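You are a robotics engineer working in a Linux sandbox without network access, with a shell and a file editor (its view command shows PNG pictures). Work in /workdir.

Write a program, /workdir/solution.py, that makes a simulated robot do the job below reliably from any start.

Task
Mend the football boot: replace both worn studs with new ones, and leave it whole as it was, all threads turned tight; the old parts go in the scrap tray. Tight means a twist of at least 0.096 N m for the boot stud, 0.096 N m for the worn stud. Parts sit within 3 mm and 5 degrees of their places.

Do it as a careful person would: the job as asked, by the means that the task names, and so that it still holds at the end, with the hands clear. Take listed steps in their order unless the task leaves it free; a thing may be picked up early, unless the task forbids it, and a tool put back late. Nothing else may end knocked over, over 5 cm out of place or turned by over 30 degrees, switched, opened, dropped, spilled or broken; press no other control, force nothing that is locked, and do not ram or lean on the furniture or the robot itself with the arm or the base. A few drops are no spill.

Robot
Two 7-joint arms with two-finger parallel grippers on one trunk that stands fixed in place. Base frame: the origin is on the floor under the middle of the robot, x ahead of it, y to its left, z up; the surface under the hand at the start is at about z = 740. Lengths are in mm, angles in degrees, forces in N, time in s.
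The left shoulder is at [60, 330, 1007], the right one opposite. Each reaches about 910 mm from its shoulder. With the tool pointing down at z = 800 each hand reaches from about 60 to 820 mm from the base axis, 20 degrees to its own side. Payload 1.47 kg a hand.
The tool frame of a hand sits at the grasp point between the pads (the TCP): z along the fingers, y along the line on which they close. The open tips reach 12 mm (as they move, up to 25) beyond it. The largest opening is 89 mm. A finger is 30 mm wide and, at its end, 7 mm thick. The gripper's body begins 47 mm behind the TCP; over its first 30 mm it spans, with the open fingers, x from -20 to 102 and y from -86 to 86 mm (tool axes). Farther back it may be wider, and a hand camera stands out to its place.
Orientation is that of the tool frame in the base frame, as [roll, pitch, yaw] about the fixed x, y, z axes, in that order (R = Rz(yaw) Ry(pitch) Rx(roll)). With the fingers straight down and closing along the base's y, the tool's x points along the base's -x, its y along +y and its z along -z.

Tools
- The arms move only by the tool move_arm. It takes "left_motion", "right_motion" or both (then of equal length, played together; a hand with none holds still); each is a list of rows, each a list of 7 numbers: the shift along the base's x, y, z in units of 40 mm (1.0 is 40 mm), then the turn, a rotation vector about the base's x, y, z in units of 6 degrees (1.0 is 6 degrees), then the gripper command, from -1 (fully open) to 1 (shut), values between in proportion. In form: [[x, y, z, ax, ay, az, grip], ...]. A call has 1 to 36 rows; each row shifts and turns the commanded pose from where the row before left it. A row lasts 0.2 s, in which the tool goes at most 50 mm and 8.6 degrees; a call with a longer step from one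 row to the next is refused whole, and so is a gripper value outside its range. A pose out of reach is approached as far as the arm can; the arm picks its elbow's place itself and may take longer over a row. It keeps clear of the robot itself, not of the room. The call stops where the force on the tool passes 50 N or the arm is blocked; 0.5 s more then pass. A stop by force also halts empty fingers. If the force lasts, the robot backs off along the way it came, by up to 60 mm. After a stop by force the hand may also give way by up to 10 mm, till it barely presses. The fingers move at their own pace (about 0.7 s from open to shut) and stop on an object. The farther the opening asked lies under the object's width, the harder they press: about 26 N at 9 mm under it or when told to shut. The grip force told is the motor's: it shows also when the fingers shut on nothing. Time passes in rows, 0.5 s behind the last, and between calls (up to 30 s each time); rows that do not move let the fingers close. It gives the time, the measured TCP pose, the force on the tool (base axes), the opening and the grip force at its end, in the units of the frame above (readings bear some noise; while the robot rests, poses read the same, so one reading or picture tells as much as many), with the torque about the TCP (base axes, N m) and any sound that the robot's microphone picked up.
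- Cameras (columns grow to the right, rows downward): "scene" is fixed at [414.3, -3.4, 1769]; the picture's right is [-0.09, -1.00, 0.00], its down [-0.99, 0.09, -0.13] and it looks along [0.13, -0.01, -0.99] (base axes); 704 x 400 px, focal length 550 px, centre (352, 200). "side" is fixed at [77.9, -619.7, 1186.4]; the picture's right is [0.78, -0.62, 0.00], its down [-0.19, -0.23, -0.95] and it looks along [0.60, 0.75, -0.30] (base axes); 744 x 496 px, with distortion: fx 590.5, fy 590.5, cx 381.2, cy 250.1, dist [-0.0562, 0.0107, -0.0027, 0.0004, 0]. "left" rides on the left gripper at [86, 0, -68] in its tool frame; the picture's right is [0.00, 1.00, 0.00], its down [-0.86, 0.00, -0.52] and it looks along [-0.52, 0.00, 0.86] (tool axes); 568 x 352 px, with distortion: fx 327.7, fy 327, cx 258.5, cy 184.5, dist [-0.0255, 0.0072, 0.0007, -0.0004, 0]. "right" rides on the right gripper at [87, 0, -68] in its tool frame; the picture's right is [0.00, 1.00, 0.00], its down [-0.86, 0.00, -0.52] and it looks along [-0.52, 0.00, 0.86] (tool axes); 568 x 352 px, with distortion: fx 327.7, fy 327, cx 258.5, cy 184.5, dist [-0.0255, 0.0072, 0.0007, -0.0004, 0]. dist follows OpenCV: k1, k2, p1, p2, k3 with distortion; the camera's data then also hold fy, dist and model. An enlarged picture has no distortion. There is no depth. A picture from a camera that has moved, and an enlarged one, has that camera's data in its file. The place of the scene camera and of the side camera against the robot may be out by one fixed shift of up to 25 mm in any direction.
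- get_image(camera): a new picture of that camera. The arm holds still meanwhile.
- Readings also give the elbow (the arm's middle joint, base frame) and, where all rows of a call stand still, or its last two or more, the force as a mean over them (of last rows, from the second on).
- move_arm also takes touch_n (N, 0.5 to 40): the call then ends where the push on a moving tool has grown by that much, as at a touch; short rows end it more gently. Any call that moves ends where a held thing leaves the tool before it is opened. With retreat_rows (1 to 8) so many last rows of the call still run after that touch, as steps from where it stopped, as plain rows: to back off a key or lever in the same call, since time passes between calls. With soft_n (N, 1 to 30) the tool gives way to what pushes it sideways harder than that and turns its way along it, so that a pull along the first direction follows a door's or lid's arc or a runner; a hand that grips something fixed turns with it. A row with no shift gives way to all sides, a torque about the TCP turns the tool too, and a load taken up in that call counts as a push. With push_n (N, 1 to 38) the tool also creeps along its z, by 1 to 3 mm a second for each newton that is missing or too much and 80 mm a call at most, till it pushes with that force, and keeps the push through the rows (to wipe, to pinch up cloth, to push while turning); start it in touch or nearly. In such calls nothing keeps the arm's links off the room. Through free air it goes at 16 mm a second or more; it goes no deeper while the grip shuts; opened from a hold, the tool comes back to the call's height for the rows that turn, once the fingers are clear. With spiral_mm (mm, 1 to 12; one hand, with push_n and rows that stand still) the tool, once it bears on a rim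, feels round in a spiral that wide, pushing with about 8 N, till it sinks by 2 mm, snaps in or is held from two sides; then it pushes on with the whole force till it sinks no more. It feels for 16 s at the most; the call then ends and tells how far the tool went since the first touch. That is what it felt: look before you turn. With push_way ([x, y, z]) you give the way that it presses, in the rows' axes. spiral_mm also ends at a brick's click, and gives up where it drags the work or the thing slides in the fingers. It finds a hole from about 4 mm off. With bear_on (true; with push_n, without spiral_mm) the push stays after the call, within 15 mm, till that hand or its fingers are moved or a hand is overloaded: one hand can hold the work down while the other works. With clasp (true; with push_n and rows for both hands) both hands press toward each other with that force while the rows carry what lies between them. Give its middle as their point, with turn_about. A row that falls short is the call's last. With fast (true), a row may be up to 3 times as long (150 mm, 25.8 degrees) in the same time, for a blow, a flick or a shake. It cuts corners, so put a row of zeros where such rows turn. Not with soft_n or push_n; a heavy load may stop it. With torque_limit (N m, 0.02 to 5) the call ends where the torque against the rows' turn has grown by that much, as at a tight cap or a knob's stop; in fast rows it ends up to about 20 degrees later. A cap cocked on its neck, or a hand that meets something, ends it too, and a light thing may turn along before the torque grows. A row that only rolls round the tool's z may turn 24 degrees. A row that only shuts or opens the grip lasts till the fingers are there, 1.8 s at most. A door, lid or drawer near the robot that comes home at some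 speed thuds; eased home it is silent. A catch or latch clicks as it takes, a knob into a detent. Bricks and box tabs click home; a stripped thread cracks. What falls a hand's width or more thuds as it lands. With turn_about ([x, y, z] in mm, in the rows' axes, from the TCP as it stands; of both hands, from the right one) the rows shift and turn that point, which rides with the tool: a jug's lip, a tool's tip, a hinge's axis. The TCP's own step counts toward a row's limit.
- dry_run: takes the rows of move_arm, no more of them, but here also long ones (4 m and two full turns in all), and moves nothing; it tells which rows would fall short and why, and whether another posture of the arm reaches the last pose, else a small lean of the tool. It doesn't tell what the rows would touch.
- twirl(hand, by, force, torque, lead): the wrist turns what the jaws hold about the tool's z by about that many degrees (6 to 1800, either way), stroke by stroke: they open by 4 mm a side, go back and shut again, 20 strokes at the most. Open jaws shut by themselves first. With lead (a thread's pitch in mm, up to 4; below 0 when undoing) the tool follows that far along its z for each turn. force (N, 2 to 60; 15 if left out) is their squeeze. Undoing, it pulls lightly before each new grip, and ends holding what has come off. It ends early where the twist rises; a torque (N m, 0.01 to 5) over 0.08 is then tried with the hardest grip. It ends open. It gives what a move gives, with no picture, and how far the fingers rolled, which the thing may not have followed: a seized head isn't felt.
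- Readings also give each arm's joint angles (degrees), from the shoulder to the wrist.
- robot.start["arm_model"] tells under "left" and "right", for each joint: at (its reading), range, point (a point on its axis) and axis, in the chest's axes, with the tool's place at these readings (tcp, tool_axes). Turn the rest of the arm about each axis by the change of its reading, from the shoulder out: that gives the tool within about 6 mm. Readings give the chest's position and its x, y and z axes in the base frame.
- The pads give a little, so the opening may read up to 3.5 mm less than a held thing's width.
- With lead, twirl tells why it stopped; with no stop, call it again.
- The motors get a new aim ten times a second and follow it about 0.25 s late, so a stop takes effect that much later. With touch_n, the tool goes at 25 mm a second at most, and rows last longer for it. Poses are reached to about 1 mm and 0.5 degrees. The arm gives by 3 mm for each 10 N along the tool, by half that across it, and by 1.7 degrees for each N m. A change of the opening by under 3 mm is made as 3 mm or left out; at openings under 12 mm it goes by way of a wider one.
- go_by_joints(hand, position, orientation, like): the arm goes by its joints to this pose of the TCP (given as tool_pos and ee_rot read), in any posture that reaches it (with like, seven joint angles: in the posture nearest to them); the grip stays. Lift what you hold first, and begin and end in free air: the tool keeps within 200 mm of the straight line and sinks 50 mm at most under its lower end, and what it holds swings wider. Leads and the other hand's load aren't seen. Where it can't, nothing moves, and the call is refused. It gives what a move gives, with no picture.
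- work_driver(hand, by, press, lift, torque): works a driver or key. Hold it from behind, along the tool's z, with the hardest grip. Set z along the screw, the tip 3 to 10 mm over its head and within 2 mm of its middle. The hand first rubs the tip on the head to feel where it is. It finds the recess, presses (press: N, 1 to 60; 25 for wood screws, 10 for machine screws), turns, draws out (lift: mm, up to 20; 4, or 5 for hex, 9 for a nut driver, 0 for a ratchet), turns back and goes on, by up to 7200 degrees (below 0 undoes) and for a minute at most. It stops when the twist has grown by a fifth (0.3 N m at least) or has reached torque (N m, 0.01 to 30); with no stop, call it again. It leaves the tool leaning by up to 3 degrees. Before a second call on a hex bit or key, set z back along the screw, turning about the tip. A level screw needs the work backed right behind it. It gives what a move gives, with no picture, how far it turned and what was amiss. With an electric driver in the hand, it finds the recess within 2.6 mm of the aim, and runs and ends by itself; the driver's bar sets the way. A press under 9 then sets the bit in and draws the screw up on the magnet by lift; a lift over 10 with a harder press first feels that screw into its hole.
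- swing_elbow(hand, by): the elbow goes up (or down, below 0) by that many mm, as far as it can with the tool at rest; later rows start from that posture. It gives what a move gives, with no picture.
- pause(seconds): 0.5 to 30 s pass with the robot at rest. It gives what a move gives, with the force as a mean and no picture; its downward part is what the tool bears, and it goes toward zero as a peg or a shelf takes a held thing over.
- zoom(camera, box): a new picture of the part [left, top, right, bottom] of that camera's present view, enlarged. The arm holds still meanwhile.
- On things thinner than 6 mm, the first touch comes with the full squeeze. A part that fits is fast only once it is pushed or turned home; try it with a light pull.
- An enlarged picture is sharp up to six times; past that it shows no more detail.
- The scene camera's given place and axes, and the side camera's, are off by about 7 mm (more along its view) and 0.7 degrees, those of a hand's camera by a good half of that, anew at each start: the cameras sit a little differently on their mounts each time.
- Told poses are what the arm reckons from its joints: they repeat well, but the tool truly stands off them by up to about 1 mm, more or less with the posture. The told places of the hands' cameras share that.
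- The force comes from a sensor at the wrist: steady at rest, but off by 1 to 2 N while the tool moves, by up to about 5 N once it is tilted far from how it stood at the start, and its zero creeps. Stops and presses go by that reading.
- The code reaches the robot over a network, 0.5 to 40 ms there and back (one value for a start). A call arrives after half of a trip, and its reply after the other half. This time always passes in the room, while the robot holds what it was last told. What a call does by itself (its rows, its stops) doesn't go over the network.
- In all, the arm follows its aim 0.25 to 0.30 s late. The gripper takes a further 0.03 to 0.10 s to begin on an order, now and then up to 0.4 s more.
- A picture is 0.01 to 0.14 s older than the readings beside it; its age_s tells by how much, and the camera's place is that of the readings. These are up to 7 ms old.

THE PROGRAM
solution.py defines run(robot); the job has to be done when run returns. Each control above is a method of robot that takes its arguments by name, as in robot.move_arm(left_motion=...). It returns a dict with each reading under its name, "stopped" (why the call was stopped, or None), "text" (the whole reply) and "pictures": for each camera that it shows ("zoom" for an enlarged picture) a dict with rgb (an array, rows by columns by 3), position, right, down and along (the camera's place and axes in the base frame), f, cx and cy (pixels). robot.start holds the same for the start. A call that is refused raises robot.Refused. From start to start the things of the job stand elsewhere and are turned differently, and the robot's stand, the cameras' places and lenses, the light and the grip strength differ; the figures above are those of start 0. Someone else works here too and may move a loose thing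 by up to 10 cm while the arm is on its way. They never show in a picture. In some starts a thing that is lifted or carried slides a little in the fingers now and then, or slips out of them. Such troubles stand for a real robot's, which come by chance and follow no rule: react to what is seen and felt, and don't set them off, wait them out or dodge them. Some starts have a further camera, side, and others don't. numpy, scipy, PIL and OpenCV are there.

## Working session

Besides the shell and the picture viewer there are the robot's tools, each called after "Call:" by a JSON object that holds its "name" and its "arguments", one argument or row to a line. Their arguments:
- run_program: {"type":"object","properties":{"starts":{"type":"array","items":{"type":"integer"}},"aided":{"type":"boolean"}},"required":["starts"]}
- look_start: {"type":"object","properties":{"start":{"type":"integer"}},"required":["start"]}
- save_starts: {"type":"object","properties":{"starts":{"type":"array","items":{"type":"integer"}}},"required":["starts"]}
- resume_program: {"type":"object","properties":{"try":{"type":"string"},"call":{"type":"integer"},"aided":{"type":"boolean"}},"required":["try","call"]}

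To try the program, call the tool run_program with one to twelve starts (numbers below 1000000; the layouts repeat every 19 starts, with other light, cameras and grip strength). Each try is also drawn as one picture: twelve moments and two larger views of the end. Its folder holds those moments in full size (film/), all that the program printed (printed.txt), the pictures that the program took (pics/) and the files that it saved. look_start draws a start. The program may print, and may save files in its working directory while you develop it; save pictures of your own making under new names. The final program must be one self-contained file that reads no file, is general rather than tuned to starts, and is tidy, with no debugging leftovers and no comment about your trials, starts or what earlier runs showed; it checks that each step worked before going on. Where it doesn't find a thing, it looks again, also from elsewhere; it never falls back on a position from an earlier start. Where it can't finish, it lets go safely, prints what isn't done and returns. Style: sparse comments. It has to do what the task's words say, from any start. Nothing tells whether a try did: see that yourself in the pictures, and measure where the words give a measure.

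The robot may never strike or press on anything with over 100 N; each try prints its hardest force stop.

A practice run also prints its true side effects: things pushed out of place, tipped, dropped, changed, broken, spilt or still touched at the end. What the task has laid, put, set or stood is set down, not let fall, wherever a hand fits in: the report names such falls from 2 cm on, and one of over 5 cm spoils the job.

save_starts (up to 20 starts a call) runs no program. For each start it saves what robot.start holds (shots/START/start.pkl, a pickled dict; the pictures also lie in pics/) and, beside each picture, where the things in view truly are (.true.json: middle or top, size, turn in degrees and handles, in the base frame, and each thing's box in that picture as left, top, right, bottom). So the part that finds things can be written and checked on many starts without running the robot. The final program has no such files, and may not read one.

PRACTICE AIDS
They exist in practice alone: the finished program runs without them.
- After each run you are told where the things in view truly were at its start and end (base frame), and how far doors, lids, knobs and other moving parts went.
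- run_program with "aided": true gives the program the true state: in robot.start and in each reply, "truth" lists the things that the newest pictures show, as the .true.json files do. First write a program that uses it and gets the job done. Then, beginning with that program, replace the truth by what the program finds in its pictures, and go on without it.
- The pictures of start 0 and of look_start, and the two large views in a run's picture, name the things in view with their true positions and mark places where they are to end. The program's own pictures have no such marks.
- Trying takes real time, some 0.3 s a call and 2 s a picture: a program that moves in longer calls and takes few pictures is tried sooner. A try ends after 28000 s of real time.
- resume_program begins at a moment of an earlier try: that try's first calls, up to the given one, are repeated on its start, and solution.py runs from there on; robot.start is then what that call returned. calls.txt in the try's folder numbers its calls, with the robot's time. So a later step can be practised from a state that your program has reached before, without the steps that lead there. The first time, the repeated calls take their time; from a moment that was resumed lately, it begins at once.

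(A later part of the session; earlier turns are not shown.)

```bash
cd /workdir && cat src/p7.py
```

```text
# ---------------------------------------------------------------- the job

# Places to look from, for the left hand (x, y, z, heading of the view); the right hand's are mirrored.
LOOKOUTS = [(450, 170, 1100, 0), (620, 270, 1000, -90), (580, 170, 1050, 180), (560, 230, 1050, 60),
            (640, 120, 1050, -60)]
PARKED = (470, 290, 1090, 20)
TIGHT = 0.2
GOOD_MATCH = 0.45
PATIENCE = 10


class Job:
    def __init__(self, robot):
        self.robot = robot
        self.hands = self.left, self.right = Hand(robot, "left"), Hand(robot, "right")
        self.scene = Scene()
        self.sockets, self.tight = [], set()
        self.last_grasp = None

    def park(self, hand):
        hand.travel(hand.own_side(*PARKED), self.scene)

    def bring(self, hand, pose):
        """Take one hand to a pose, with the other out of its way."""
        self.park(self.left if hand is self.right else self.right)
        hand.travel(pose, self.scene)

    def nearest_first(self, point):
        return sorted(self.hands, key=lambda hand: distance(hand.arm.points[0], point))

    # ------------------------------------------------------------ looking

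    def calibrate(self, hand):
        """Find how the camera really sits on the hand, from its fingers seen against the bare table."""
        for x, y, yaw in ((385, 180, -90), (400, 100, -90), (450, 200, 180)):
            hand.open_to(FULL_GAP)
            self.bring(hand, hand.own_side(x, y, TABLE_Z + 90, yaw))
            view = hand.snap(hand.pose @ [0, 0, 12], 85)
            view.camera = hand.mount
            mount, contrast = fit_mount(view)
            if contrast > 0.45:
                hand.mount = mount
                return hand.open_to(30)
        raise Setback(f"the {hand.side} camera does not see its fingers")

    def survey(self):
        """Locate the boot, the tray, the block and the card."""
        views, scene = [], self.scene
        for lookout in LOOKOUTS:
            for hand in self.hands:
                self.bring(hand, hand.own_side(*lookout))
                view = hand.snap()
                if not np.any(hand.wood):
                    hand.wood = view.wood = wood_colour(view.rgb[:120])
                views.append(view)
            boot = find_boot(views)
            beside = [view.without(boot_hull(boot)) for view in views] if boot else None
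            tray = boot and find_tray(beside)
            if tray:
                break
        else:
            raise Setback("the boot or the scrap tray is not to be seen")
        block = find_block(beside)
        scene.boot, scene.loose = boot, []
        scene.tray = self.look_closely(self.nearest_first(tray.p)[0], TRAY, tray) or tray
        scene.block = block and (self.look_closely(self.nearest_first(block.p)[0], BLOCK, block) or block)
        self.look_at_card()

    def look_at_card(self):
        """The boot hides the card from the hands' cameras, so it is placed against the boot as seen from overhead."""
        picture = self.robot.get_image(camera="scene")["pictures"]["scene"]
        view = View(picture, camera_of(picture), wood_colour(picture["rgb"][80:320, 120:580]))
        boot = find_boot([view])
        card = boot and find_card(view, boot)
        if card:
            self.scene.card = card.moved(self.scene.boot.p - boot.p)

    def look_closely(self, hand, shape, rough):
        """The pose of an oblong thing on the table, from its edges in an enlarged view; None if they do not show."""
        near = at_height(rough.p, TABLE_Z + 12)
        stances = [(spin(yaw), 0) for yaw in range(0, 180, 3)]
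        pose, match = search(hand.snap(near, 180), shape, near, stances, 30, (0.05, 0.05, 1.5))[0]
        return Pose(at_height(pose.p, 0), pose.R) if match > GOOD_MATCH else None

    def look_in_tray(self, hand):
        """Locate the tray from above, and note the worn studs that lie in it."""
        scene = self.scene
        for first in (-60, -120, 30):
            yaws = (first + np.array([0, 30, -30, 90, -90])) * hand.sign
            lookouts = lookouts_on(at_height(scene.tray.p, TRAY_RIM_Z + 10), [hand], scene, yaws, (40, 110))
            self.bring(*next(lookouts, (hand, hand.own_side(*LOOKOUTS[0]))))
            rough = find_tray([hand.snap().without(boot_hull(scene.boot))])
            tray, before = rough and self.look_closely(hand, TRAY, rough), scene.tray
            scene.tray = tray or rough or before
            if tray and distance(tray.p, before.p) < 25:
                scene.scrap = []
                scene.scrap = self.spot(hand, WORN_STUD, 2, scene.in_tray)
                return
        raise Setback("the tray is not where it was")

    def views_of_sole(self):
        """Bring one hand after the other to places from which the whole sole is seen."""
        x, y, _ = self.scene.boot.p
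        for (back, aside, yaw), hand in itertools.product(((35, 70, 0), (30, 130, -35)), self.hands):
            pose = hand.arm.within_reach(hand.own_side(x - back, y * hand.sign + aside, SOLE_Z + 170, yaw), 25)
            if is_workable(hand, pose, hand.outline(), self.scene.fixtures(), 10):
                self.bring(hand, pose)
                yield hand

    def find_worn_sockets(self):
        for hand in self.views_of_sole():
            view = hand.snap(at_height(self.scene.boot.p, SOLE_Z), 220)
            shares = [share_of(view, brown, self.scene.socket(k) + UP * 8, 5) for k in range(len(SOCKETS))]
            order = np.argsort(shares)
            if shares[order[-2]] > max(0.3, 2 * shares[order[-3]]):
                self.sockets = sorted(order[-2:], key=lambda k: -self.scene.socket(k)[0])
                return
        raise Setback("two worn studs are not to be seen")

    def look_at_socket(self, hand, k):
        """The stud that stands in a socket, or None if it is empty."""
        socket = self.scene.socket(k)
        view = hand.snap(socket + UP * 8, 60)
        shape = WORN_STUD if share_of(view, brown, socket + UP * 9, 9) > 0.3 else NEW_STUD
        stances = upright_stances(SEAT_Z, SEAT_Z + SHANK / 2, SEAT_Z + SHANK)
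        pose, match = search(view, shape, socket + UP * 8, stances, 12)[0]
        _, emptiness = find_mouth(view, socket)
        if max(match, emptiness) < GOOD_MATCH:
            raise Setback("a socket is not where it was")
        return Stud(shape, pose) if match > emptiness else None

    def inspect_sockets(self):
        fitted = {k: Stud(NEW_STUD, Pose(self.scene.socket(k), np.eye(3))) for k in range(len(SOCKETS))}
        self.scene.fitted = fitted
        for hand in self.views_of_sole():
            with suppress(Setback):
                return fitted.update({k: self.look_at_socket(hand, k) for k in self.sockets if k not in self.tight})
        raise Setback("the sockets are not to be seen")

    def identify(self, hand, shape, places, known=None):
        """The stud at one of the (point, floor) places on a line of sight, or None. Earlier views have their say."""
        def support(fit):
            return fit[1] + sum(max(Stud(shape, fit[0]).fit_in(other, 6)[1], 0.3) for other in earlier)

        view = hand.snap(places[0][0], 60)
        earlier, radius = (known.views[-2:], 20) if known else ([], 12)
        fits = [known.fit_in(view, radius)] if known else []
        for point, floor in places:
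            fits += search(view, shape, point, resting_stances(shape, floor), radius)
        fits = [fit for fit in fits if fit[1] > GOOD_MATCH]
        if not fits:
            return None
        stud = Stud(shape, max(fits, key=support)[0], [*earlier, view])
        is_silver = share_of(view, silver, stud.middle, 9) > 0.05
        is_brown = share_of(view, brown, stud.middle) > 0.5 and not is_silver
        return stud if (is_brown if shape is WORN_STUD else is_silver) else None

    def look_again(self, hand, stud):
        floors = {self.scene.floor_under(stud.middle + [x, y, 20]) for x in (-12, 0, 12) for y in (-12, 0, 12)}
        sight = stud.middle - (hand.pose @ hand.mount).p
        places = [(stud.middle + sight * (floor + 9 - stud.middle[2]) / sight[2], floor) for floor in floors]
        return self.identify(hand, stud.shape, places, stud)

    def confirm(self, stud):
        """The stud as it proves to lie when seen from another side too; None if it does not show from there."""
        yaws = heading(stud.middle - stud.views[-1].camera.p) + np.array([90, -90, 135, -135, 180, 45, -45])
        lookouts = lookouts_on(stud.middle, self.nearest_first(stud.middle), self.scene, yaws, (110, 10, 200))
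        lookouts = list(itertools.islice(lookouts, 0, 7, 3))
        for hand, pose in lookouts:
            self.bring(hand, pose)
            again = self.look_again(hand, stud)
            if again:
                return again
        return None if lookouts else stud

    def spot(self, hand, shape, wanted, within):
        """What look like loose studs of a kind from where the hand is, other than those already known."""
        view, studs, tried = hand.snap(), [], 0
        for pixel in find_specks(view, brown if shape is WORN_STUD else silver, TABLE_Z + 9):
            places = [(point, floor) for point, floor in self.scene.resting_places(view, pixel) if within(point)]
            if places and tried < 6 and len(studs) < wanted:
                tried += 1
                stud = self.identify(hand, shape, places)
                if stud and all(distance(stud.middle, other.middle) > 12 for other in studs):
                    studs.append(stud)
        return studs

    def find_loose(self, shape, wanted):
        """Loose studs of a kind, looked for from one place after another until enough are seen."""
        hands, found = self.hands if shape is WORN_STUD else self.hands[::-1], []
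        for (turn_no, lookout), hand in itertools.product(enumerate(LOOKOUTS), hands):
            self.bring(hand, hand.own_side(*lookout))
            for stud in map(self.confirm, self.spot(hand, shape, wanted - len(found), self.scene.in_work_area)):
                if stud and clearance(stud.middle, self.scene.obstacles()) > 2:
                    self.scene.loose.append(stud)
                    found.append(stud)
            if len(found) >= wanted or turn_no and found:
                return found
        raise Setback(f"a {'worn' if shape is WORN_STUD else 'new'} stud is not to be found")

    # ------------------------------------------------------------ handling

    def approach(self, hand, stud, plan, look):
        """Put the open fingers around a stud, looking at it again from just above."""
        seen = False
        for _ in range(5):
            grasp = plan()
            if grasp is None:
                raise Setback("there is no room to grasp the stud")
            above, self.last_grasp = standoff(hand, grasp.tool), grasp.tool
            hand.open_to(grasp.gap)
            if seen and distance(above.p, hand.pose.p) < 12 and above.angle_to(hand.pose) < 12:
                hand.go(standoff(hand, grasp.tool, 22), 40)
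                stopped = hand.move(grasp.tool, 20, touch_n=6)
                if stopped and distance(hand.pose.p, grasp.tool.p) > 2.5:
                    hand.move(above, 60)
                    raise Setback("the fingers met something on the way down")
                return
            self.bring(hand, above)
            again = look()
            if again is None:
                raise Setback("the stud is no longer where it was")
            stud.pose, stud.views, seen = again.pose, again.views, True
        raise Setback("the stud looks different from every side")

    def close_on(self, hand, stud):
        hand.shut()
        if not 13 < hand.gap < 26:
            raise Setback(f"the fingers closed to {hand.gap:.0f} mm, not on a stud")
        grip = hand.pose.inverse @ stud.pose
        hand.held = Stud(stud.shape, grip.moved([0, -(grip @ (UP * HEX_HEIGHT / 2))[1], 0]))
        hand.taken_at = hand.pose
        self.scene.loose = [other for other in self.scene.loose if other is not stud]
        self.scene.fitted = {k: None if other is stud else other for k, other in self.scene.fitted.items()}

    def lift(self, hand):
        if hand.move(hand.pose.moved(UP * 10), 15, touch_n=14):
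            raise Setback("the stud does not come up")
        hand.go(standoff(hand, hand.pose, 25), 60)
        hand.look_at_grip()

    def pick_loose(self, hand, stud, socket=None):
        self.approach(hand, stud, lambda: plan_grasp(hand, self.scene, stud, socket),
                      lambda: self.look_again(hand, stud))
        self.close_on(hand, stud)
        self.lift(hand)

    def set_down(self, hand, tool):
        hand.travel(standoff(hand, tool, 30), self.scene)
        hand.look_at_grip()
        hand.go(tool.moved(UP * 10), 40, touch_n=6)
        if not hand.move(tool.moved(UP * -8), 10, touch_n=4):
            raise Setback("the stud found nothing to rest on")
        self.release(hand)

    def release(self, hand):
        hand.open_to(hand.gap + 13)
        hand.go(hand.arm.within_reach(hand.pose.moved(UP * 30)), 50)

    def put_on_table(self, hand):
        """Lay the held stud on bare table where both hands can get at it."""
        spots = [np.array([x, y * hand.sign, TABLE_Z]) for x in (450, 410, 490) for y in (60, 0, 120, -60, 180)]
        obstacles = self.scene.obstacles()[1:]
        tool = plan_set_down(hand, self.scene, [s for s in spots if clearance(s + UP * 10, obstacles) > 60], TABLE_Z)
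        if tool is None:
            raise Setback("there is no free place on the table")
        self.set_down(hand, tool)

    def tray_pose(self, hand):
        spots = self.scene.tray @ [(x, y, TRAY_FLOOR_Z) for y in (0, -14, 14) for x in (-24, 24)]
        free = [spot for spot in spots if all(distance(spot, stud.middle) > 25 for stud in self.scene.scrap)]
        return plan_set_down(hand, self.scene, free, TRAY_FLOOR_Z)

    def scrap(self, hand):
        """Set the held stud down in the tray, or else where the other hand can take it over."""
        if self.tray_pose(hand):
            self.look_in_tray(hand)
        tool = self.tray_pose(hand)
        if tool is None:
            return self.put_on_table(hand)
        self.set_down(hand, tool)
        self.look_in_tray(hand)

    def locate_mouth(self, hand, tool, near):
        """Triangulate the mouth of a socket from either side of the pose in which the held stud is to go in."""
        views, lookouts = [], sorted(socket_lookouts(hand, tool), key=lambda pose: distance(pose.p, hand.pose.p))
        hand.travel(lookouts[0], self.scene)
        for lookout in lookouts:
            hand.go(lookout, 80)
            views.append(hand.snap(near, 60))
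            near, match = find_mouth(views[-1], near)
            if match < GOOD_MATCH:
                raise Setback("the empty socket is not where it was")
        return refine(views, SOCKET, Pose(near, np.eye(3)), (2, 2, 2), (0.1, 0.1, 0.1))[0].p

    def thread_takes(self, hand, tool):
        """Touch down with the held stud; if a light pull then meets resistance, it stands in the thread's mouth."""
        hand.go(tool.moved(UP * 5), 30, touch_n=5)
        hand.play(np.zeros(6), 3)
        unloaded = hand.lift_force
        hand.move(tool.moved(UP * -4), 6, touch_n=2.5)
        down = hand.pose
        for _ in range(6):
            hand.move(hand.aim.moved(UP * 0.8))
            if hand.pose.p[2] > down.p[2] + 1.3:
                break
            if hand.lift_force < unloaded - 0.65:
                hand.move(down)
                return True
        hand.go(hand.pose.moved(UP * 5), 30)
        return False

    def insert(self, hand, k):
        """Stand the held stud in the mouth of a socket and let go of it."""
        socket, seen_for = self.scene.socket(k), None
        for _ in range(6):
            plan = plan_insertion(hand, self.scene, hand.held.pose, socket)
            if plan is None:
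                return self.put_on_table(hand)
            tool = plan[1]
            if seen_for is None or seen_for.angle_to(tool) > 20:
                error, seen_for = self.locate_mouth(hand, tool, socket) - socket, tool
                hand.go(tool.moved(error + UP * HOVER), 60)
                hand.look_at_grip()
                continue
            hand.go(tool.moved(error + UP * HOVER), 60)
            for offset in [(0, 0), *ring(6, 2.4)]:
                if self.thread_takes(hand, tool.moved(error + [*offset, 0])):
                    return self.release(hand)
            hand.go(tool.moved(error + UP * HOVER), 60)
            seen_for = None
        raise Setback("the stud does not find its socket")

    def reach_for_turning(self, k):
        stud = self.scene.fitted[k]
        plans = [(plan_turning_grasp(hand, self.scene, stud), hand) for hand in self.hands]
        plans = [(max(int(grasp.cost), 2), hand) for grasp, hand in plans if grasp]
        if not plans:
            raise Setback("neither hand reaches the stud from above")
        hand = min(plans, key=lambda plan: plan[0])[1]
        self.approach(hand, stud, lambda: plan_turning_grasp(hand, self.scene, stud),
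                      lambda: self.look_at_socket(hand, k))
        return hand, stud

    def twirl(self, hand, stud, direction, **options):
        """Turn until the twirl reports an end, but no farther than the thread is long. The fingers stay low."""
        start, advance = hand.aim, 0
        for _ in range(8):
            grip = hand.pose.inverse @ stud.pose
            stopped = hand.call("twirl", hand=hand.side, by=direction * 1080, lead=direction * PITCH, **options)
            stud.pose = hand.pose @ grip
            hand.grip = 1 - 2 * hand.gap / FULL_GAP
            advance += hand.rolled / 360 * PITCH
            if stopped or abs(advance) > SHANK + 1:
                break
            centred = hand.pose.turned(swing(hand.pose.axis, start.axis), hand.pose.p)
            hand.go(Pose(start.p - UP * max(advance, 0), centred.R), 20)
        return stopped, advance

    def unscrew(self, k):
        hand, stud = self.reach_for_turning(k)
        stopped, _ = self.twirl(hand, stud, -1)
        if "come off" not in stopped:
            raise Setback(f"the stud did not come off: {stopped}")
        self.close_on(hand, stud)
        self.lift(hand)
        return hand

    def tighten(self, k):
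        hand, stud = self.reach_for_turning(k)
        stopped, advance = self.twirl(hand, stud, 1, torque=TIGHT)
        hand.open_to(32)
        hand.go(standoff(hand, hand.pose), 60)
        stud = self.scene.fitted[k] = self.look_at_socket(hand, k)
        if stud is None:
            raise Setback("the tightened stud is not to be seen")
        is_tight = "torque asked for" in stopped
        if stud.pose.p[2] > SEAT_Z + 2.5 and not (is_tight and advance > SHANK - 1.2):
            return self.insert(self.unscrew(k), k)
        if not is_tight:
            raise Setback(f"the stud did not come tight: {stopped}")
        self.tight.add(k)

    def move_over(self, source, target):
        """Take a stud that stands loose in one socket to another."""
        stud, socket = self.scene.fitted[source], self.scene.socket(target)
        plans = [(plan_grasp(hand, self.scene, stud, socket), hand) for hand in self.hands]
        plans = [(grasp.cost, hand) for grasp, hand in plans if grasp and grasp.fits]
        if not plans:
            raise Setback("neither hand reaches both sockets")
        hand = min(plans, key=lambda plan: plan[0])[1]
        self.approach(hand, stud, lambda: plan_grasp(hand, self.scene, stud, socket),
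                      lambda: self.look_at_socket(hand, source))
        self.close_on(hand, stud)
        self.lift(hand)
        self.insert(hand, target)

    def fetch_new(self, empty):
        options = []
        for stud, (rank, k) in itertools.product(self.find_loose(NEW_STUD, len(empty)), enumerate(empty)):
            for hand in self.hands:
                grasp = plan_grasp(hand, self.scene, stud, self.scene.socket(k))
                if grasp:
                    options.append((grasp.cost + 3 * rank, hand, stud, k))
        if not options:
            raise Setback("neither hand can grasp a new stud")
        _, hand, stud, k = min(options, key=lambda option: option[0])
        self.pick_loose(hand, stud, self.scene.socket(k))
        self.insert(hand, k)

    def fetch_worn(self):
        """Pick up a worn stud that got away and set it down in the tray."""
        stud = self.find_loose(WORN_STUD, 1)[0]
        in_tray = self.scene.in_tray(stud.middle)
        hands = [hand for hand in self.nearest_first(self.scene.tray.p) if plan_grasp(hand, self.scene, stud)]
        misses = sum(distance(tool.p, stud.middle) < 40 for tool in self.scene.failed_grasps)
        if hands and not (in_tray and misses > 1):
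            self.pick_loose(hands[0], stud)
            self.scrap(hands[0])
        elif in_tray:
            self.scene.scrap.append(stud)
        else:
            raise Setback("neither hand can grasp the worn stud")

    # ------------------------------------------------------------ the order of work

    def next_step(self):
        """Do the next thing that the scene calls for."""
        fitted = self.scene.fitted
        worn = [k for k in self.sockets if fitted[k] and fitted[k].shape is WORN_STUD]
        empty = [k for k in self.sockets if not fitted[k]]
        slack = [k for k in self.sockets if fitted[k] and k not in self.tight]
        if len(worn) + len(self.scene.scrap) < len(self.sockets):
            self.fetch_worn()
        elif worn:
            self.scrap(self.unscrew(worn[-1]))
        elif slack and self.sockets[0] in empty:
            self.move_over(slack[0], self.sockets[0])
        elif slack:
            self.tighten(slack[0])
        else:
            self.fetch_new(empty)

    def let_go(self):
        """Empty both hands without dropping anything."""
        for hand in self.hands:
            if hand.held and not hand.move(hand.pose.moved(UP * 12), 15, touch_n=10):
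                self.put_on_table(hand)
            elif hand.grip > 0.45:
                hand.open_to(max(hand.gap, 17) + 12)

    def left_to_do(self):
        return 2 - len(self.scene.scrap), 2 - len(self.tight)

    def get_ready(self):
        self.survey()
        for hand in self.hands:
            self.calibrate(hand)
        self.survey()
        self.find_worn_sockets()

    def work(self):
        """Take step after step, each from a fresh look, for as long as they lead somewhere."""
        patience, fewest = PATIENCE, sum(self.left_to_do())
        while any(self.left_to_do()) and patience:
            patience, self.last_grasp = patience - 1, None
            try:
                self.let_go()
                if not self.sockets:
                    self.get_ready()
                self.survey()
                self.inspect_sockets()
                self.next_step()
                if not any(self.left_to_do()):
                    self.look_in_tray(self.nearest_first(self.scene.tray.p)[0])
            except Setback as setback:
                print(f"Setback: {setback}")
                self.scene.failed_grasps += [self.last_grasp] if self.last_grasp else []
            if sum(self.left_to_do()) < fewest:
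                patience, fewest = PATIENCE, sum(self.left_to_do())

    def withdraw(self):
        for _ in range(3):
            with suppress(Setback):
                self.let_go()
                for hand in self.hands:
                    self.park(hand)
                return


def run(robot):
    job = Job(robot)
    try:
        job.work()
    finally:
        job.withdraw()
    to_scrap, to_fit = job.left_to_do()
    print(f"Not done: {to_scrap} worn studs to scrap, {to_fit} new studs to fit." if to_scrap or to_fit else
          "Both studs are replaced and tight; the worn ones lie in the tray.")
```

Call:
{"name": "run_program", "arguments": {
  "starts": [52,53,54,55,58,59,60,61,62,63,64,65]
}}

```text
start 52: the program ran to its end; ended at 1043 s after 299 calls; force stops 0; side effects: none; picture: runs/023_start52/film.png
truly, at the start (base frame, mm): boot stud middle [512.0, -216.0, 749.0], turned 82.0 degrees; boot stud middle [629.0, 148.0, 899.0], turned -90.0 degrees; boot stud middle [577.0, 23.0, 899.0], turned -90.0 degrees; boot stud middle [628.0, -178.0, 764.0], turned 94.0 degrees; boot stud middle [584.0, -33.0, 899.0], turned -90.0 degrees; boot stud middle [640.0, -33.0, 899.0], turned -90.0 degrees; worn stud middle [586.0, 148.0, 896.0], turned -90.0 degrees; worn stud middle [639.0, 23.0, 896.0], turned -90.0 degrees; scrap tray top [600.0, 339.0, 744.0], turned -82.0 degrees; football boot middle [608.0, 51.0, 816.0], turned -90.0 degrees
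truly, at the end (base frame, mm): boot stud middle [587.0, 148.0, 899.0], turned 14.0 degrees; boot stud middle [630.0, 148.0, 899.0], turned -90.0 degrees; boot stud middle [577.0, 23.0, 899.0], turned -90.0 degrees; boot stud middle [639.0, 23.0, 899.0], turned -177.0 degrees; boot stud middle [584.0, -33.0, 899.0], turned -90.0 degrees; boot stud middle [640.0, -33.0, 899.0], turned -90.0 degrees; worn stud middle [578.0, 334.0, 753.0], turned 81.0 degrees; worn stud middle [623.0, 341.0, 753.0], turned -100.0 degrees; scrap tray top [601.0, 339.0, 744.0], turned -82.0 degrees; scrap tray middle [601.0, 339.0, 752.0], turned -82.0 degrees; stud block middle [598.0, -180.0, 749.0], turned -86.0 degrees; football boot middle [608.0, 51.0, 816.0], turned -90.0 degrees
Both studs are replaced and tight; the worn ones lie in the tray.

start 53: the program ran to its end; ended at 1057 s after 342 calls; force stops 0; side effects: none; picture: runs/023_start53/film.png
truly, at the start (base frame, mm): boot stud middle [539.0, -234.0, 748.0], turned 33.0 degrees; boot stud middle [629.0, 148.0, 899.0], turned -90.0 degrees; boot stud middle [577.0, 23.0, 899.0], turned -90.0 degrees; boot stud middle [676.0, -232.0, 748.0], turned -146.0 degrees; boot stud middle [584.0, -33.0, 899.0], turned -90.0 degrees; boot stud middle [640.0, -33.0, 899.0], turned -90.0 degrees; worn stud middle [586.0, 148.0, 896.0], turned -90.0 degrees; worn stud middle [639.0, 23.0, 896.0], turned -90.0 degrees; scrap tray top [594.0, 291.0, 744.0], turned -70.0 degrees; football boot middle [608.0, 51.0, 816.0], turned -90.0 degrees; scrap tray middle [594.0, 291.0, 752.0], turned -70.0 degrees; stud block middle [608.0, -180.0, 749.0], turned -90.0 degrees
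truly, at the end (base frame, mm): boot stud middle [586.0, 148.0, 899.0], turned -166.0 degrees; boot stud middle [629.0, 148.0, 899.0], turned -90.0 degrees; boot stud middle [577.0, 23.0, 899.0], turned -90.0 degrees; boot stud middle [639.0, 23.0, 899.0], turned 16.0 degrees; boot stud middle [584.0, -33.0, 899.0], turned -90.0 degrees; boot stud middle [640.0, -33.0, 899.0], turned -90.0 degrees; worn stud middle [572.0, 283.0, 753.0], turned -100.0 degrees; worn stud middle [616.0, 300.0, 753.0], turned -100.0 degrees; scrap tray top [595.0, 291.0, 744.0], turned -70.0 degrees; scrap tray middle [595.0, 291.0, 752.0], turned -70.0 degrees; stud block middle [608.0, -180.0, 749.0], turned -90.0 degrees; football boot middle [608.0, 51.0, 816.0], turned -90.0 degrees
Both studs are replaced and tight; the worn ones lie in the tray.

start 54: the program ran to its end; ended at 1067 s after 342 calls; force stops 0; side effects: none; picture: runs/023_start54/film.png
truly, at the start (base frame, mm): boot stud middle [620.0, -197.0, 749.0], turned -10.0 degrees; boot stud middle [629.0, 98.0, 899.0], turned -90.0 degrees; boot stud middle [577.0, -27.0, 899.0], turned -90.0 degrees; boot stud middle [656.0, -259.0, 764.0], turned 88.0 degrees; boot stud middle [584.0, -83.0, 899.0], turned -90.0 degrees; boot stud middle [640.0, -83.0, 899.0], turned -90.0 degrees; worn stud middle [586.0, 98.0, 896.0], turned -90.0 degrees; worn stud middle [639.0, -27.0, 896.0], turned -90.0 degrees; scrap tray top [608.0, 211.0, 744.0], turned -85.0 degrees
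truly, at the end (base frame, mm): boot stud middle [586.0, 98.0, 899.0], turned 5.0 degrees; boot stud middle [629.0, 98.0, 899.0], turned -90.0 degrees; boot stud middle [577.0, -27.0, 899.0], turned -90.0 degrees; boot stud middle [639.0, -27.0, 899.0], turned 180.0 degrees; boot stud middle [584.0, -83.0, 899.0], turned -90.0 degrees; boot stud middle [640.0, -83.0, 899.0], turned -90.0 degrees; worn stud middle [586.0, 208.0, 753.0], turned 158.0 degrees; worn stud middle [633.0, 210.0, 753.0], turned -109.0 degrees; scrap tray top [610.0, 210.0, 744.0], turned -85.0 degrees; stud block middle [626.0, -258.0, 749.0], turned -92.0 degrees; scrap tray middle [610.0, 210.0, 752.0], turned -85.0 degrees; football boot middle [608.0, 1.0, 816.0], turned -90.0 degrees
Both studs are replaced and tight; the worn ones lie in the tray.

start 55: the program ran to its end; ended at 1107 s after 365 calls; force stops 0; side effects: none; picture: runs/023_start55/film.png
truly, at the start (base frame, mm): boot stud middle [575.0, -265.0, 764.0], turned 104.0 degrees; boot stud middle [629.0, 98.0, 899.0], turned -90.0 degrees; boot stud middle [577.0, -27.0, 899.0], turned -90.0 degrees; boot stud middle [569.0, -187.0, 748.0], turned -97.0 degrees; boot stud middle [584.0, -83.0, 899.0], turned -90.0 degrees; boot stud middle [640.0, -83.0, 899.0], turned -90.0 degrees; worn stud middle [586.0, 98.0, 896.0], turned -90.0 degrees; worn stud middle [639.0, -27.0, 896.0], turned -90.0 degrees; scrap tray top [649.0, 251.0, 744.0], turned -64.0 degrees
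truly, at the end (base frame, mm): boot stud middle [639.0, -26.0, 899.0], turned -166.0 degrees; boot stud middle [629.0, 99.0, 899.0], turned -90.0 degrees; boot stud middle [577.0, -26.0, 899.0], turned -90.0 degrees; boot stud middle [586.0, 99.0, 899.0], turned 76.0 degrees; boot stud middle [584.0, -82.0, 899.0], turned -90.0 degrees; boot stud middle [640.0, -82.0, 899.0], turned -90.0 degrees; worn stud middle [627.0, 246.0, 753.0], turned 99.0 degrees; worn stud middle [668.0, 264.0, 753.0], turned -109.0 degrees; scrap tray top [650.0, 251.0, 744.0], turned -64.0 degrees; stud block middle [604.0, -258.0, 749.0], turned -76.0 degrees; scrap tray middle [650.0, 251.0, 752.0], turned -64.0 degrees; football boot middle [608.0, 1.0, 816.0], turned -90.0 degrees
Both studs are replaced and tight; the worn ones lie in the tray.

start 58: the program ran to its end; ended at 1419 s after 518 calls; force stops 0; side effects: none; picture: runs/023_start58/film.png
truly, at the start (base frame, mm): boot stud middle [712.0, -246.0, 749.0], turned -73.0 degrees; boot stud middle [680.0, 48.0, 899.0], turned -90.0 degrees; boot stud middle [627.0, -77.0, 899.0], turned -90.0 degrees; boot stud middle [580.0, -289.0, 748.0], turned -119.0 degrees; boot stud middle [634.0, -133.0, 899.0], turned -90.0 degrees; boot stud middle [690.0, -133.0, 899.0], turned -90.0 degrees; worn stud middle [637.0, 48.0, 896.0], turned -90.0 degrees; worn stud middle [689.0, -77.0, 896.0], turned -90.0 degrees; scrap tray top [649.0, 202.0, 744.0], turned -91.0 degrees
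truly, at the end (base frame, mm): boot stud middle [637.0, 48.0, 899.0], turned 58.0 degrees; boot stud middle [680.0, 48.0, 899.0], turned -90.0 degrees; boot stud middle [627.0, -77.0, 899.0], turned -90.0 degrees; boot stud middle [689.0, -77.0, 899.0], turned 121.0 degrees; boot stud middle [634.0, -133.0, 899.0], turned -90.0 degrees; boot stud middle [690.0, -133.0, 899.0], turned -90.0 degrees; worn stud middle [624.0, 201.0, 753.0], turned -120.0 degrees; worn stud middle [672.0, 200.0, 753.0], turned -51.0 degrees; scrap tray top [650.0, 201.0, 744.0], turned -91.0 degrees; stud block middle [660.0, -295.0, 749.0], turned -102.0 degrees; scrap tray middle [650.0, 201.0, 752.0], turned -91.0 degrees; football boot middle [658.0, -49.0, 816.0], turned -90.0 degrees
Setback: the stud is no longer where it was
Both studs are replaced and tight; the worn ones lie in the tray.

start 59: the program ran to its end; ended at 1108 s after 367 calls; force stops 0; side effects: none; picture: runs/023_start59/film.png
truly, at the start (base frame, mm): boot stud middle [572.0, -234.0, 764.0], turned 96.0 degrees; boot stud middle [629.0, 98.0, 899.0], turned -90.0 degrees; boot stud middle [577.0, -27.0, 899.0], turned -90.0 degrees; boot stud middle [688.0, -192.0, 749.0], turned 51.0 degrees; boot stud middle [584.0, -83.0, 899.0], turned -90.0 degrees; boot stud middle [640.0, -83.0, 899.0], turned -90.0 degrees; worn stud middle [586.0, 98.0, 896.0], turned -90.0 degrees; worn stud middle [639.0, -27.0, 896.0], turned -90.0 degrees; scrap tray top [634.0, 242.0, 744.0], turned -98.0 degrees; stud block middle [602.0, -231.0, 749.0], turned -84.0 degrees; football boot middle [608.0, 1.0, 816.0], turned -90.0 degrees
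truly, at the end (base frame, mm): boot stud middle [638.0, -26.0, 899.0], turned -180.0 degrees; boot stud middle [629.0, 99.0, 899.0], turned -90.0 degrees; boot stud middle [576.0, -26.0, 899.0], turned -90.0 degrees; boot stud middle [586.0, 99.0, 899.0], turned 175.0 degrees; boot stud middle [583.0, -82.0, 899.0], turned -90.0 degrees; boot stud middle [639.0, -83.0, 899.0], turned -90.0 degrees; worn stud middle [666.0, 238.0, 753.0], turned -123.0 degrees; worn stud middle [618.0, 243.0, 753.0], turned 50.0 degrees; scrap tray top [637.0, 241.0, 744.0], turned -98.0 degrees; stud block middle [602.0, -231.0, 749.0], turned -84.0 degrees; scrap tray middle [637.0, 241.0, 752.0], turned -98.0 degrees; football boot middle [608.0, 1.0, 816.0], turned -90.0 degrees
Both studs are replaced and tight; the worn ones lie in the tray.

start 60: the program ran to its end; ended at 1155 s after 351 calls; force stops 0; side effects: none; picture: runs/023_start60/film.png
truly, at the start (base frame, mm): boot stud middle [628.0, -230.0, 764.0], turned 90.0 degrees; boot stud middle [680.0, 98.0, 899.0], turned -90.0 degrees; boot stud middle [627.0, -27.0, 899.0], turned -90.0 degrees; boot stud middle [728.0, -197.0, 751.0], turned -164.0 degrees; boot stud middle [634.0, -83.0, 899.0], turned -90.0 degrees; boot stud middle [690.0, -83.0, 899.0], turned -90.0 degrees; worn stud middle [637.0, 98.0, 896.0], turned -90.0 degrees; worn stud middle [689.0, -27.0, 896.0], turned -90.0 degrees; scrap tray top [722.0, 261.0, 744.0], turned -94.0 degrees; football boot middle [658.0, 1.0, 816.0], turned -90.0 degrees
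truly, at the end (base frame, mm): boot stud middle [689.0, -27.0, 899.0], turned -59.0 degrees; boot stud middle [679.0, 98.0, 899.0], turned -90.0 degrees; boot stud middle [627.0, -27.0, 899.0], turned -90.0 degrees; boot stud middle [636.0, 98.0, 899.0], turned -76.0 degrees; boot stud middle [634.0, -83.0, 899.0], turned -90.0 degrees; boot stud middle [690.0, -83.0, 899.0], turned -90.0 degrees; worn stud middle [701.0, 261.0, 753.0], turned 60.0 degrees; worn stud middle [747.0, 258.0, 753.0], turned -91.0 degrees; scrap tray top [722.0, 261.0, 744.0], turned -94.0 degrees; stud block middle [658.0, -230.0, 749.0], turned -90.0 degrees; scrap tray middle [722.0, 261.0, 752.0], turned -94.0 degrees; football boot middle [658.0, 1.0, 816.0], turned -90.0 degrees
Both studs are replaced and tight; the worn ones lie in the tray.

start 61: the program ran to its end; ended at 1102 s after 341 calls; force stops 0; side effects: none; picture: runs/023_start61/film.png
truly, at the start (base frame, mm): boot stud middle [587.0, -300.0, 751.0], turned 58.0 degrees; boot stud middle [629.0, 98.0, 899.0], turned -90.0 degrees; boot stud middle [577.0, -27.0, 899.0], turned -90.0 degrees; boot stud middle [629.0, -196.0, 749.0], turned -174.0 degrees; boot stud middle [584.0, -83.0, 899.0], turned -90.0 degrees; boot stud middle [640.0, -83.0, 899.0], turned -90.0 degrees; worn stud middle [586.0, 98.0, 896.0], turned -90.0 degrees; worn stud middle [639.0, -27.0, 896.0], turned -90.0 degrees; scrap tray top [668.0, 209.0, 744.0], turned -92.0 degrees; football boot middle [608.0, 1.0, 816.0], turned -90.0 degrees; stud block middle [600.0, -256.0, 749.0], turned -78.0 degrees
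truly, at the end (base frame, mm): boot stud middle [639.0, -27.0, 899.0], turned 132.0 degrees; boot stud middle [629.0, 98.0, 899.0], turned -90.0 degrees; boot stud middle [577.0, -27.0, 899.0], turned -90.0 degrees; boot stud middle [586.0, 98.0, 899.0], turned 96.0 degrees; boot stud middle [584.0, -83.0, 899.0], turned -90.0 degrees; boot stud middle [640.0, -83.0, 899.0], turned -90.0 degrees; worn stud middle [695.0, 206.0, 753.0], turned 58.0 degrees; worn stud middle [644.0, 208.0, 753.0], turned 152.0 degrees; scrap tray top [669.0, 209.0, 744.0], turned -92.0 degrees; stud block middle [600.0, -256.0, 749.0], turned -78.0 degrees; scrap tray middle [669.0, 209.0, 752.0], turned -92.0 degrees; football boot middle [608.0, 1.0, 816.0], turned -90.0 degrees
Both studs are replaced and tight; the worn ones lie in the tray.

start 62: the program ran to its end; ended at 1357 s after 501 calls; force stops 0; side effects: none; picture: runs/023_start62/film.png
truly, at the start (base frame, mm): boot stud middle [597.0, -199.0, 749.0], turned -155.0 degrees; boot stud middle [679.0, 48.0, 899.0], turned -90.0 degrees; boot stud middle [627.0, -77.0, 899.0], turned -90.0 degrees; boot stud middle [743.0, -298.0, 749.0], turned -57.0 degrees; boot stud middle [634.0, -133.0, 899.0], turned -90.0 degrees; boot stud middle [690.0, -133.0, 899.0], turned -90.0 degrees; worn stud middle [636.0, 48.0, 896.0], turned -90.0 degrees; worn stud middle [689.0, -77.0, 896.0], turned -90.0 degrees; scrap tray top [689.0, 226.0, 744.0], turned -68.0 degrees; stud block middle [658.0, -279.0, 749.0], turned -89.0 degrees; football boot middle [658.0, -49.0, 816.0], turned -90.0 degrees
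truly, at the end (base frame, mm): boot stud middle [636.0, 48.0, 899.0], turned -51.0 degrees; boot stud middle [679.0, 48.0, 899.0], turned -90.0 degrees; boot stud middle [627.0, -77.0, 899.0], turned -90.0 degrees; boot stud middle [689.0, -77.0, 899.0], turned -61.0 degrees; boot stud middle [634.0, -133.0, 899.0], turned -90.0 degrees; boot stud middle [690.0, -133.0, 899.0], turned -90.0 degrees; worn stud middle [667.0, 218.0, 753.0], turned -100.0 degrees; worn stud middle [710.0, 235.0, 753.0], turned -30.0 degrees; scrap tray top [690.0, 226.0, 744.0], turned -68.0 degrees; stud block middle [658.0, -279.0, 749.0], turned -89.0 degrees; scrap tray middle [690.0, 226.0, 752.0], turned -68.0 degrees; football boot middle [658.0, -49.0, 816.0], turned -90.0 degrees
Both studs are replaced and tight; the worn ones lie in the tray.

start 63: the program ran to its end; ended at 1166 s after 379 calls; force stops 0; side effects: none; picture: runs/023_start63/film.png
truly, at the start (base frame, mm): boot stud middle [638.0, -243.0, 749.0], turned -155.0 degrees; boot stud middle [679.0, 148.0, 899.0], turned -90.0 degrees; boot stud middle [627.0, 23.0, 899.0], turned -90.0 degrees; boot stud middle [688.0, -184.0, 764.0], turned 91.0 degrees; boot stud middle [634.0, -33.0, 899.0], turned -90.0 degrees; boot stud middle [690.0, -33.0, 899.0], turned -90.0 degrees; worn stud middle [636.0, 148.0, 896.0], turned -90.0 degrees; worn stud middle [689.0, 23.0, 896.0], turned -90.0 degrees; scrap tray top [634.0, 314.0, 744.0], turned -109.0 degrees; football boot middle [658.0, 51.0, 816.0], turned -90.0 degrees
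truly, at the end (base frame, mm): boot stud middle [636.0, 148.0, 899.0], turned 13.0 degrees; boot stud middle [679.0, 148.0, 899.0], turned -90.0 degrees; boot stud middle [627.0, 23.0, 899.0], turned -90.0 degrees; boot stud middle [689.0, 23.0, 899.0], turned -75.0 degrees; boot stud middle [634.0, -33.0, 899.0], turned -90.0 degrees; boot stud middle [690.0, -33.0, 899.0], turned -90.0 degrees; worn stud middle [638.0, 336.0, 752.0], turned -177.0 degrees; worn stud middle [613.0, 320.0, 753.0], turned 51.0 degrees; scrap tray top [634.0, 314.0, 744.0], turned -109.0 degrees; scrap tray middle [634.0, 314.0, 752.0], turned -109.0 degrees; stud block middle [658.0, -185.0, 749.0], turned -89.0 degrees; football boot middle [658.0, 51.0, 816.0], turned -90.0 degrees
Setback: a stud slipped from the right hand
Both studs are replaced and tight; the worn ones lie in the tray.

start 64: the program ran to its end; ended at 1115 s after 346 calls; force stops 0; side effects: none; picture: runs/023_start64/film.png
truly, at the start (base frame, mm): boot stud middle [540.0, -193.0, 749.0], turned 90.0 degrees; boot stud middle [679.0, 148.0, 899.0], turned -90.0 degrees; boot stud middle [627.0, 23.0, 899.0], turned -90.0 degrees; boot stud middle [682.0, -201.0, 764.0], turned 84.0 degrees; boot stud middle [634.0, -33.0, 899.0], turned -90.0 degrees; boot stud middle [690.0, -33.0, 899.0], turned -90.0 degrees; worn stud middle [636.0, 148.0, 896.0], turned -90.0 degrees; worn stud middle [689.0, 23.0, 896.0], turned -90.0 degrees; scrap tray top [695.0, 310.0, 744.0], turned -116.0 degrees
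truly, at the end (base frame, mm): boot stud middle [637.0, 148.0, 899.0], turned 76.0 degrees; boot stud middle [680.0, 148.0, 899.0], turned -90.0 degrees; boot stud middle [627.0, 23.0, 899.0], turned -90.0 degrees; boot stud middle [689.0, 23.0, 899.0], turned -60.0 degrees; boot stud middle [634.0, -33.0, 899.0], turned -90.0 degrees; boot stud middle [690.0, -33.0, 899.0], turned -90.0 degrees; worn stud middle [716.0, 299.0, 753.0], turned -150.0 degrees; worn stud middle [675.0, 319.0, 753.0], turned 40.0 degrees; scrap tray top [696.0, 310.0, 744.0], turned -116.0 degrees; stud block middle [652.0, -197.0, 749.0], turned -96.0 degrees; football boot middle [658.0, 51.0, 816.0], turned -90.0 degrees; scrap tray middle [696.0, 310.0, 752.0], turned -116.0 degrees
Both studs are replaced and tight; the worn ones lie in the tray.

start 65: the program ran to its end; ended at 1032 s after 295 calls; force stops 0; side effects: none; picture: runs/023_start65/film.png
truly, at the start (base frame, mm): boot stud middle [600.0, -144.0, 751.0], turned 2.0 degrees; boot stud middle [629.0, 148.0, 899.0], turned -90.0 degrees; boot stud middle [577.0, 23.0, 899.0], turned -90.0 degrees; boot stud middle [519.0, -166.0, 749.0], turned -114.0 degrees; boot stud middle [584.0, -33.0, 899.0], turned -90.0 degrees; boot stud middle [640.0, -33.0, 899.0], turned -90.0 degrees; worn stud middle [586.0, 148.0, 896.0], turned -90.0 degrees; worn stud middle [639.0, 23.0, 896.0], turned -90.0 degrees; scrap tray top [584.0, 292.0, 744.0], turned -84.0 degrees; football boot middle [608.0, 51.0, 816.0], turned -90.0 degrees
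truly, at the end (base frame, mm): boot stud middle [639.0, 23.0, 899.0], turned 91.0 degrees; boot stud middle [629.0, 148.0, 899.0], turned -90.0 degrees; boot stud middle [577.0, 23.0, 899.0], turned -90.0 degrees; boot stud middle [586.0, 148.0, 899.0], turned 123.0 degrees; boot stud middle [584.0, -33.0, 899.0], turned -90.0 degrees; boot stud middle [640.0, -33.0, 899.0], turned -90.0 degrees; worn stud middle [562.0, 287.0, 753.0], turned 60.0 degrees; worn stud middle [608.0, 292.0, 753.0], turned -99.0 degrees; scrap tray top [584.0, 292.0, 744.0], turned -84.0 degrees; scrap tray middle [584.0, 292.0, 752.0], turned -84.0 degrees; stud block middle [609.0, -184.0, 749.0], turned -89.0 degrees; football boot middle [608.0, 51.0, 816.0], turned -90.0 degrees
Both studs are replaced and tight; the worn ones lie in the tray.
```

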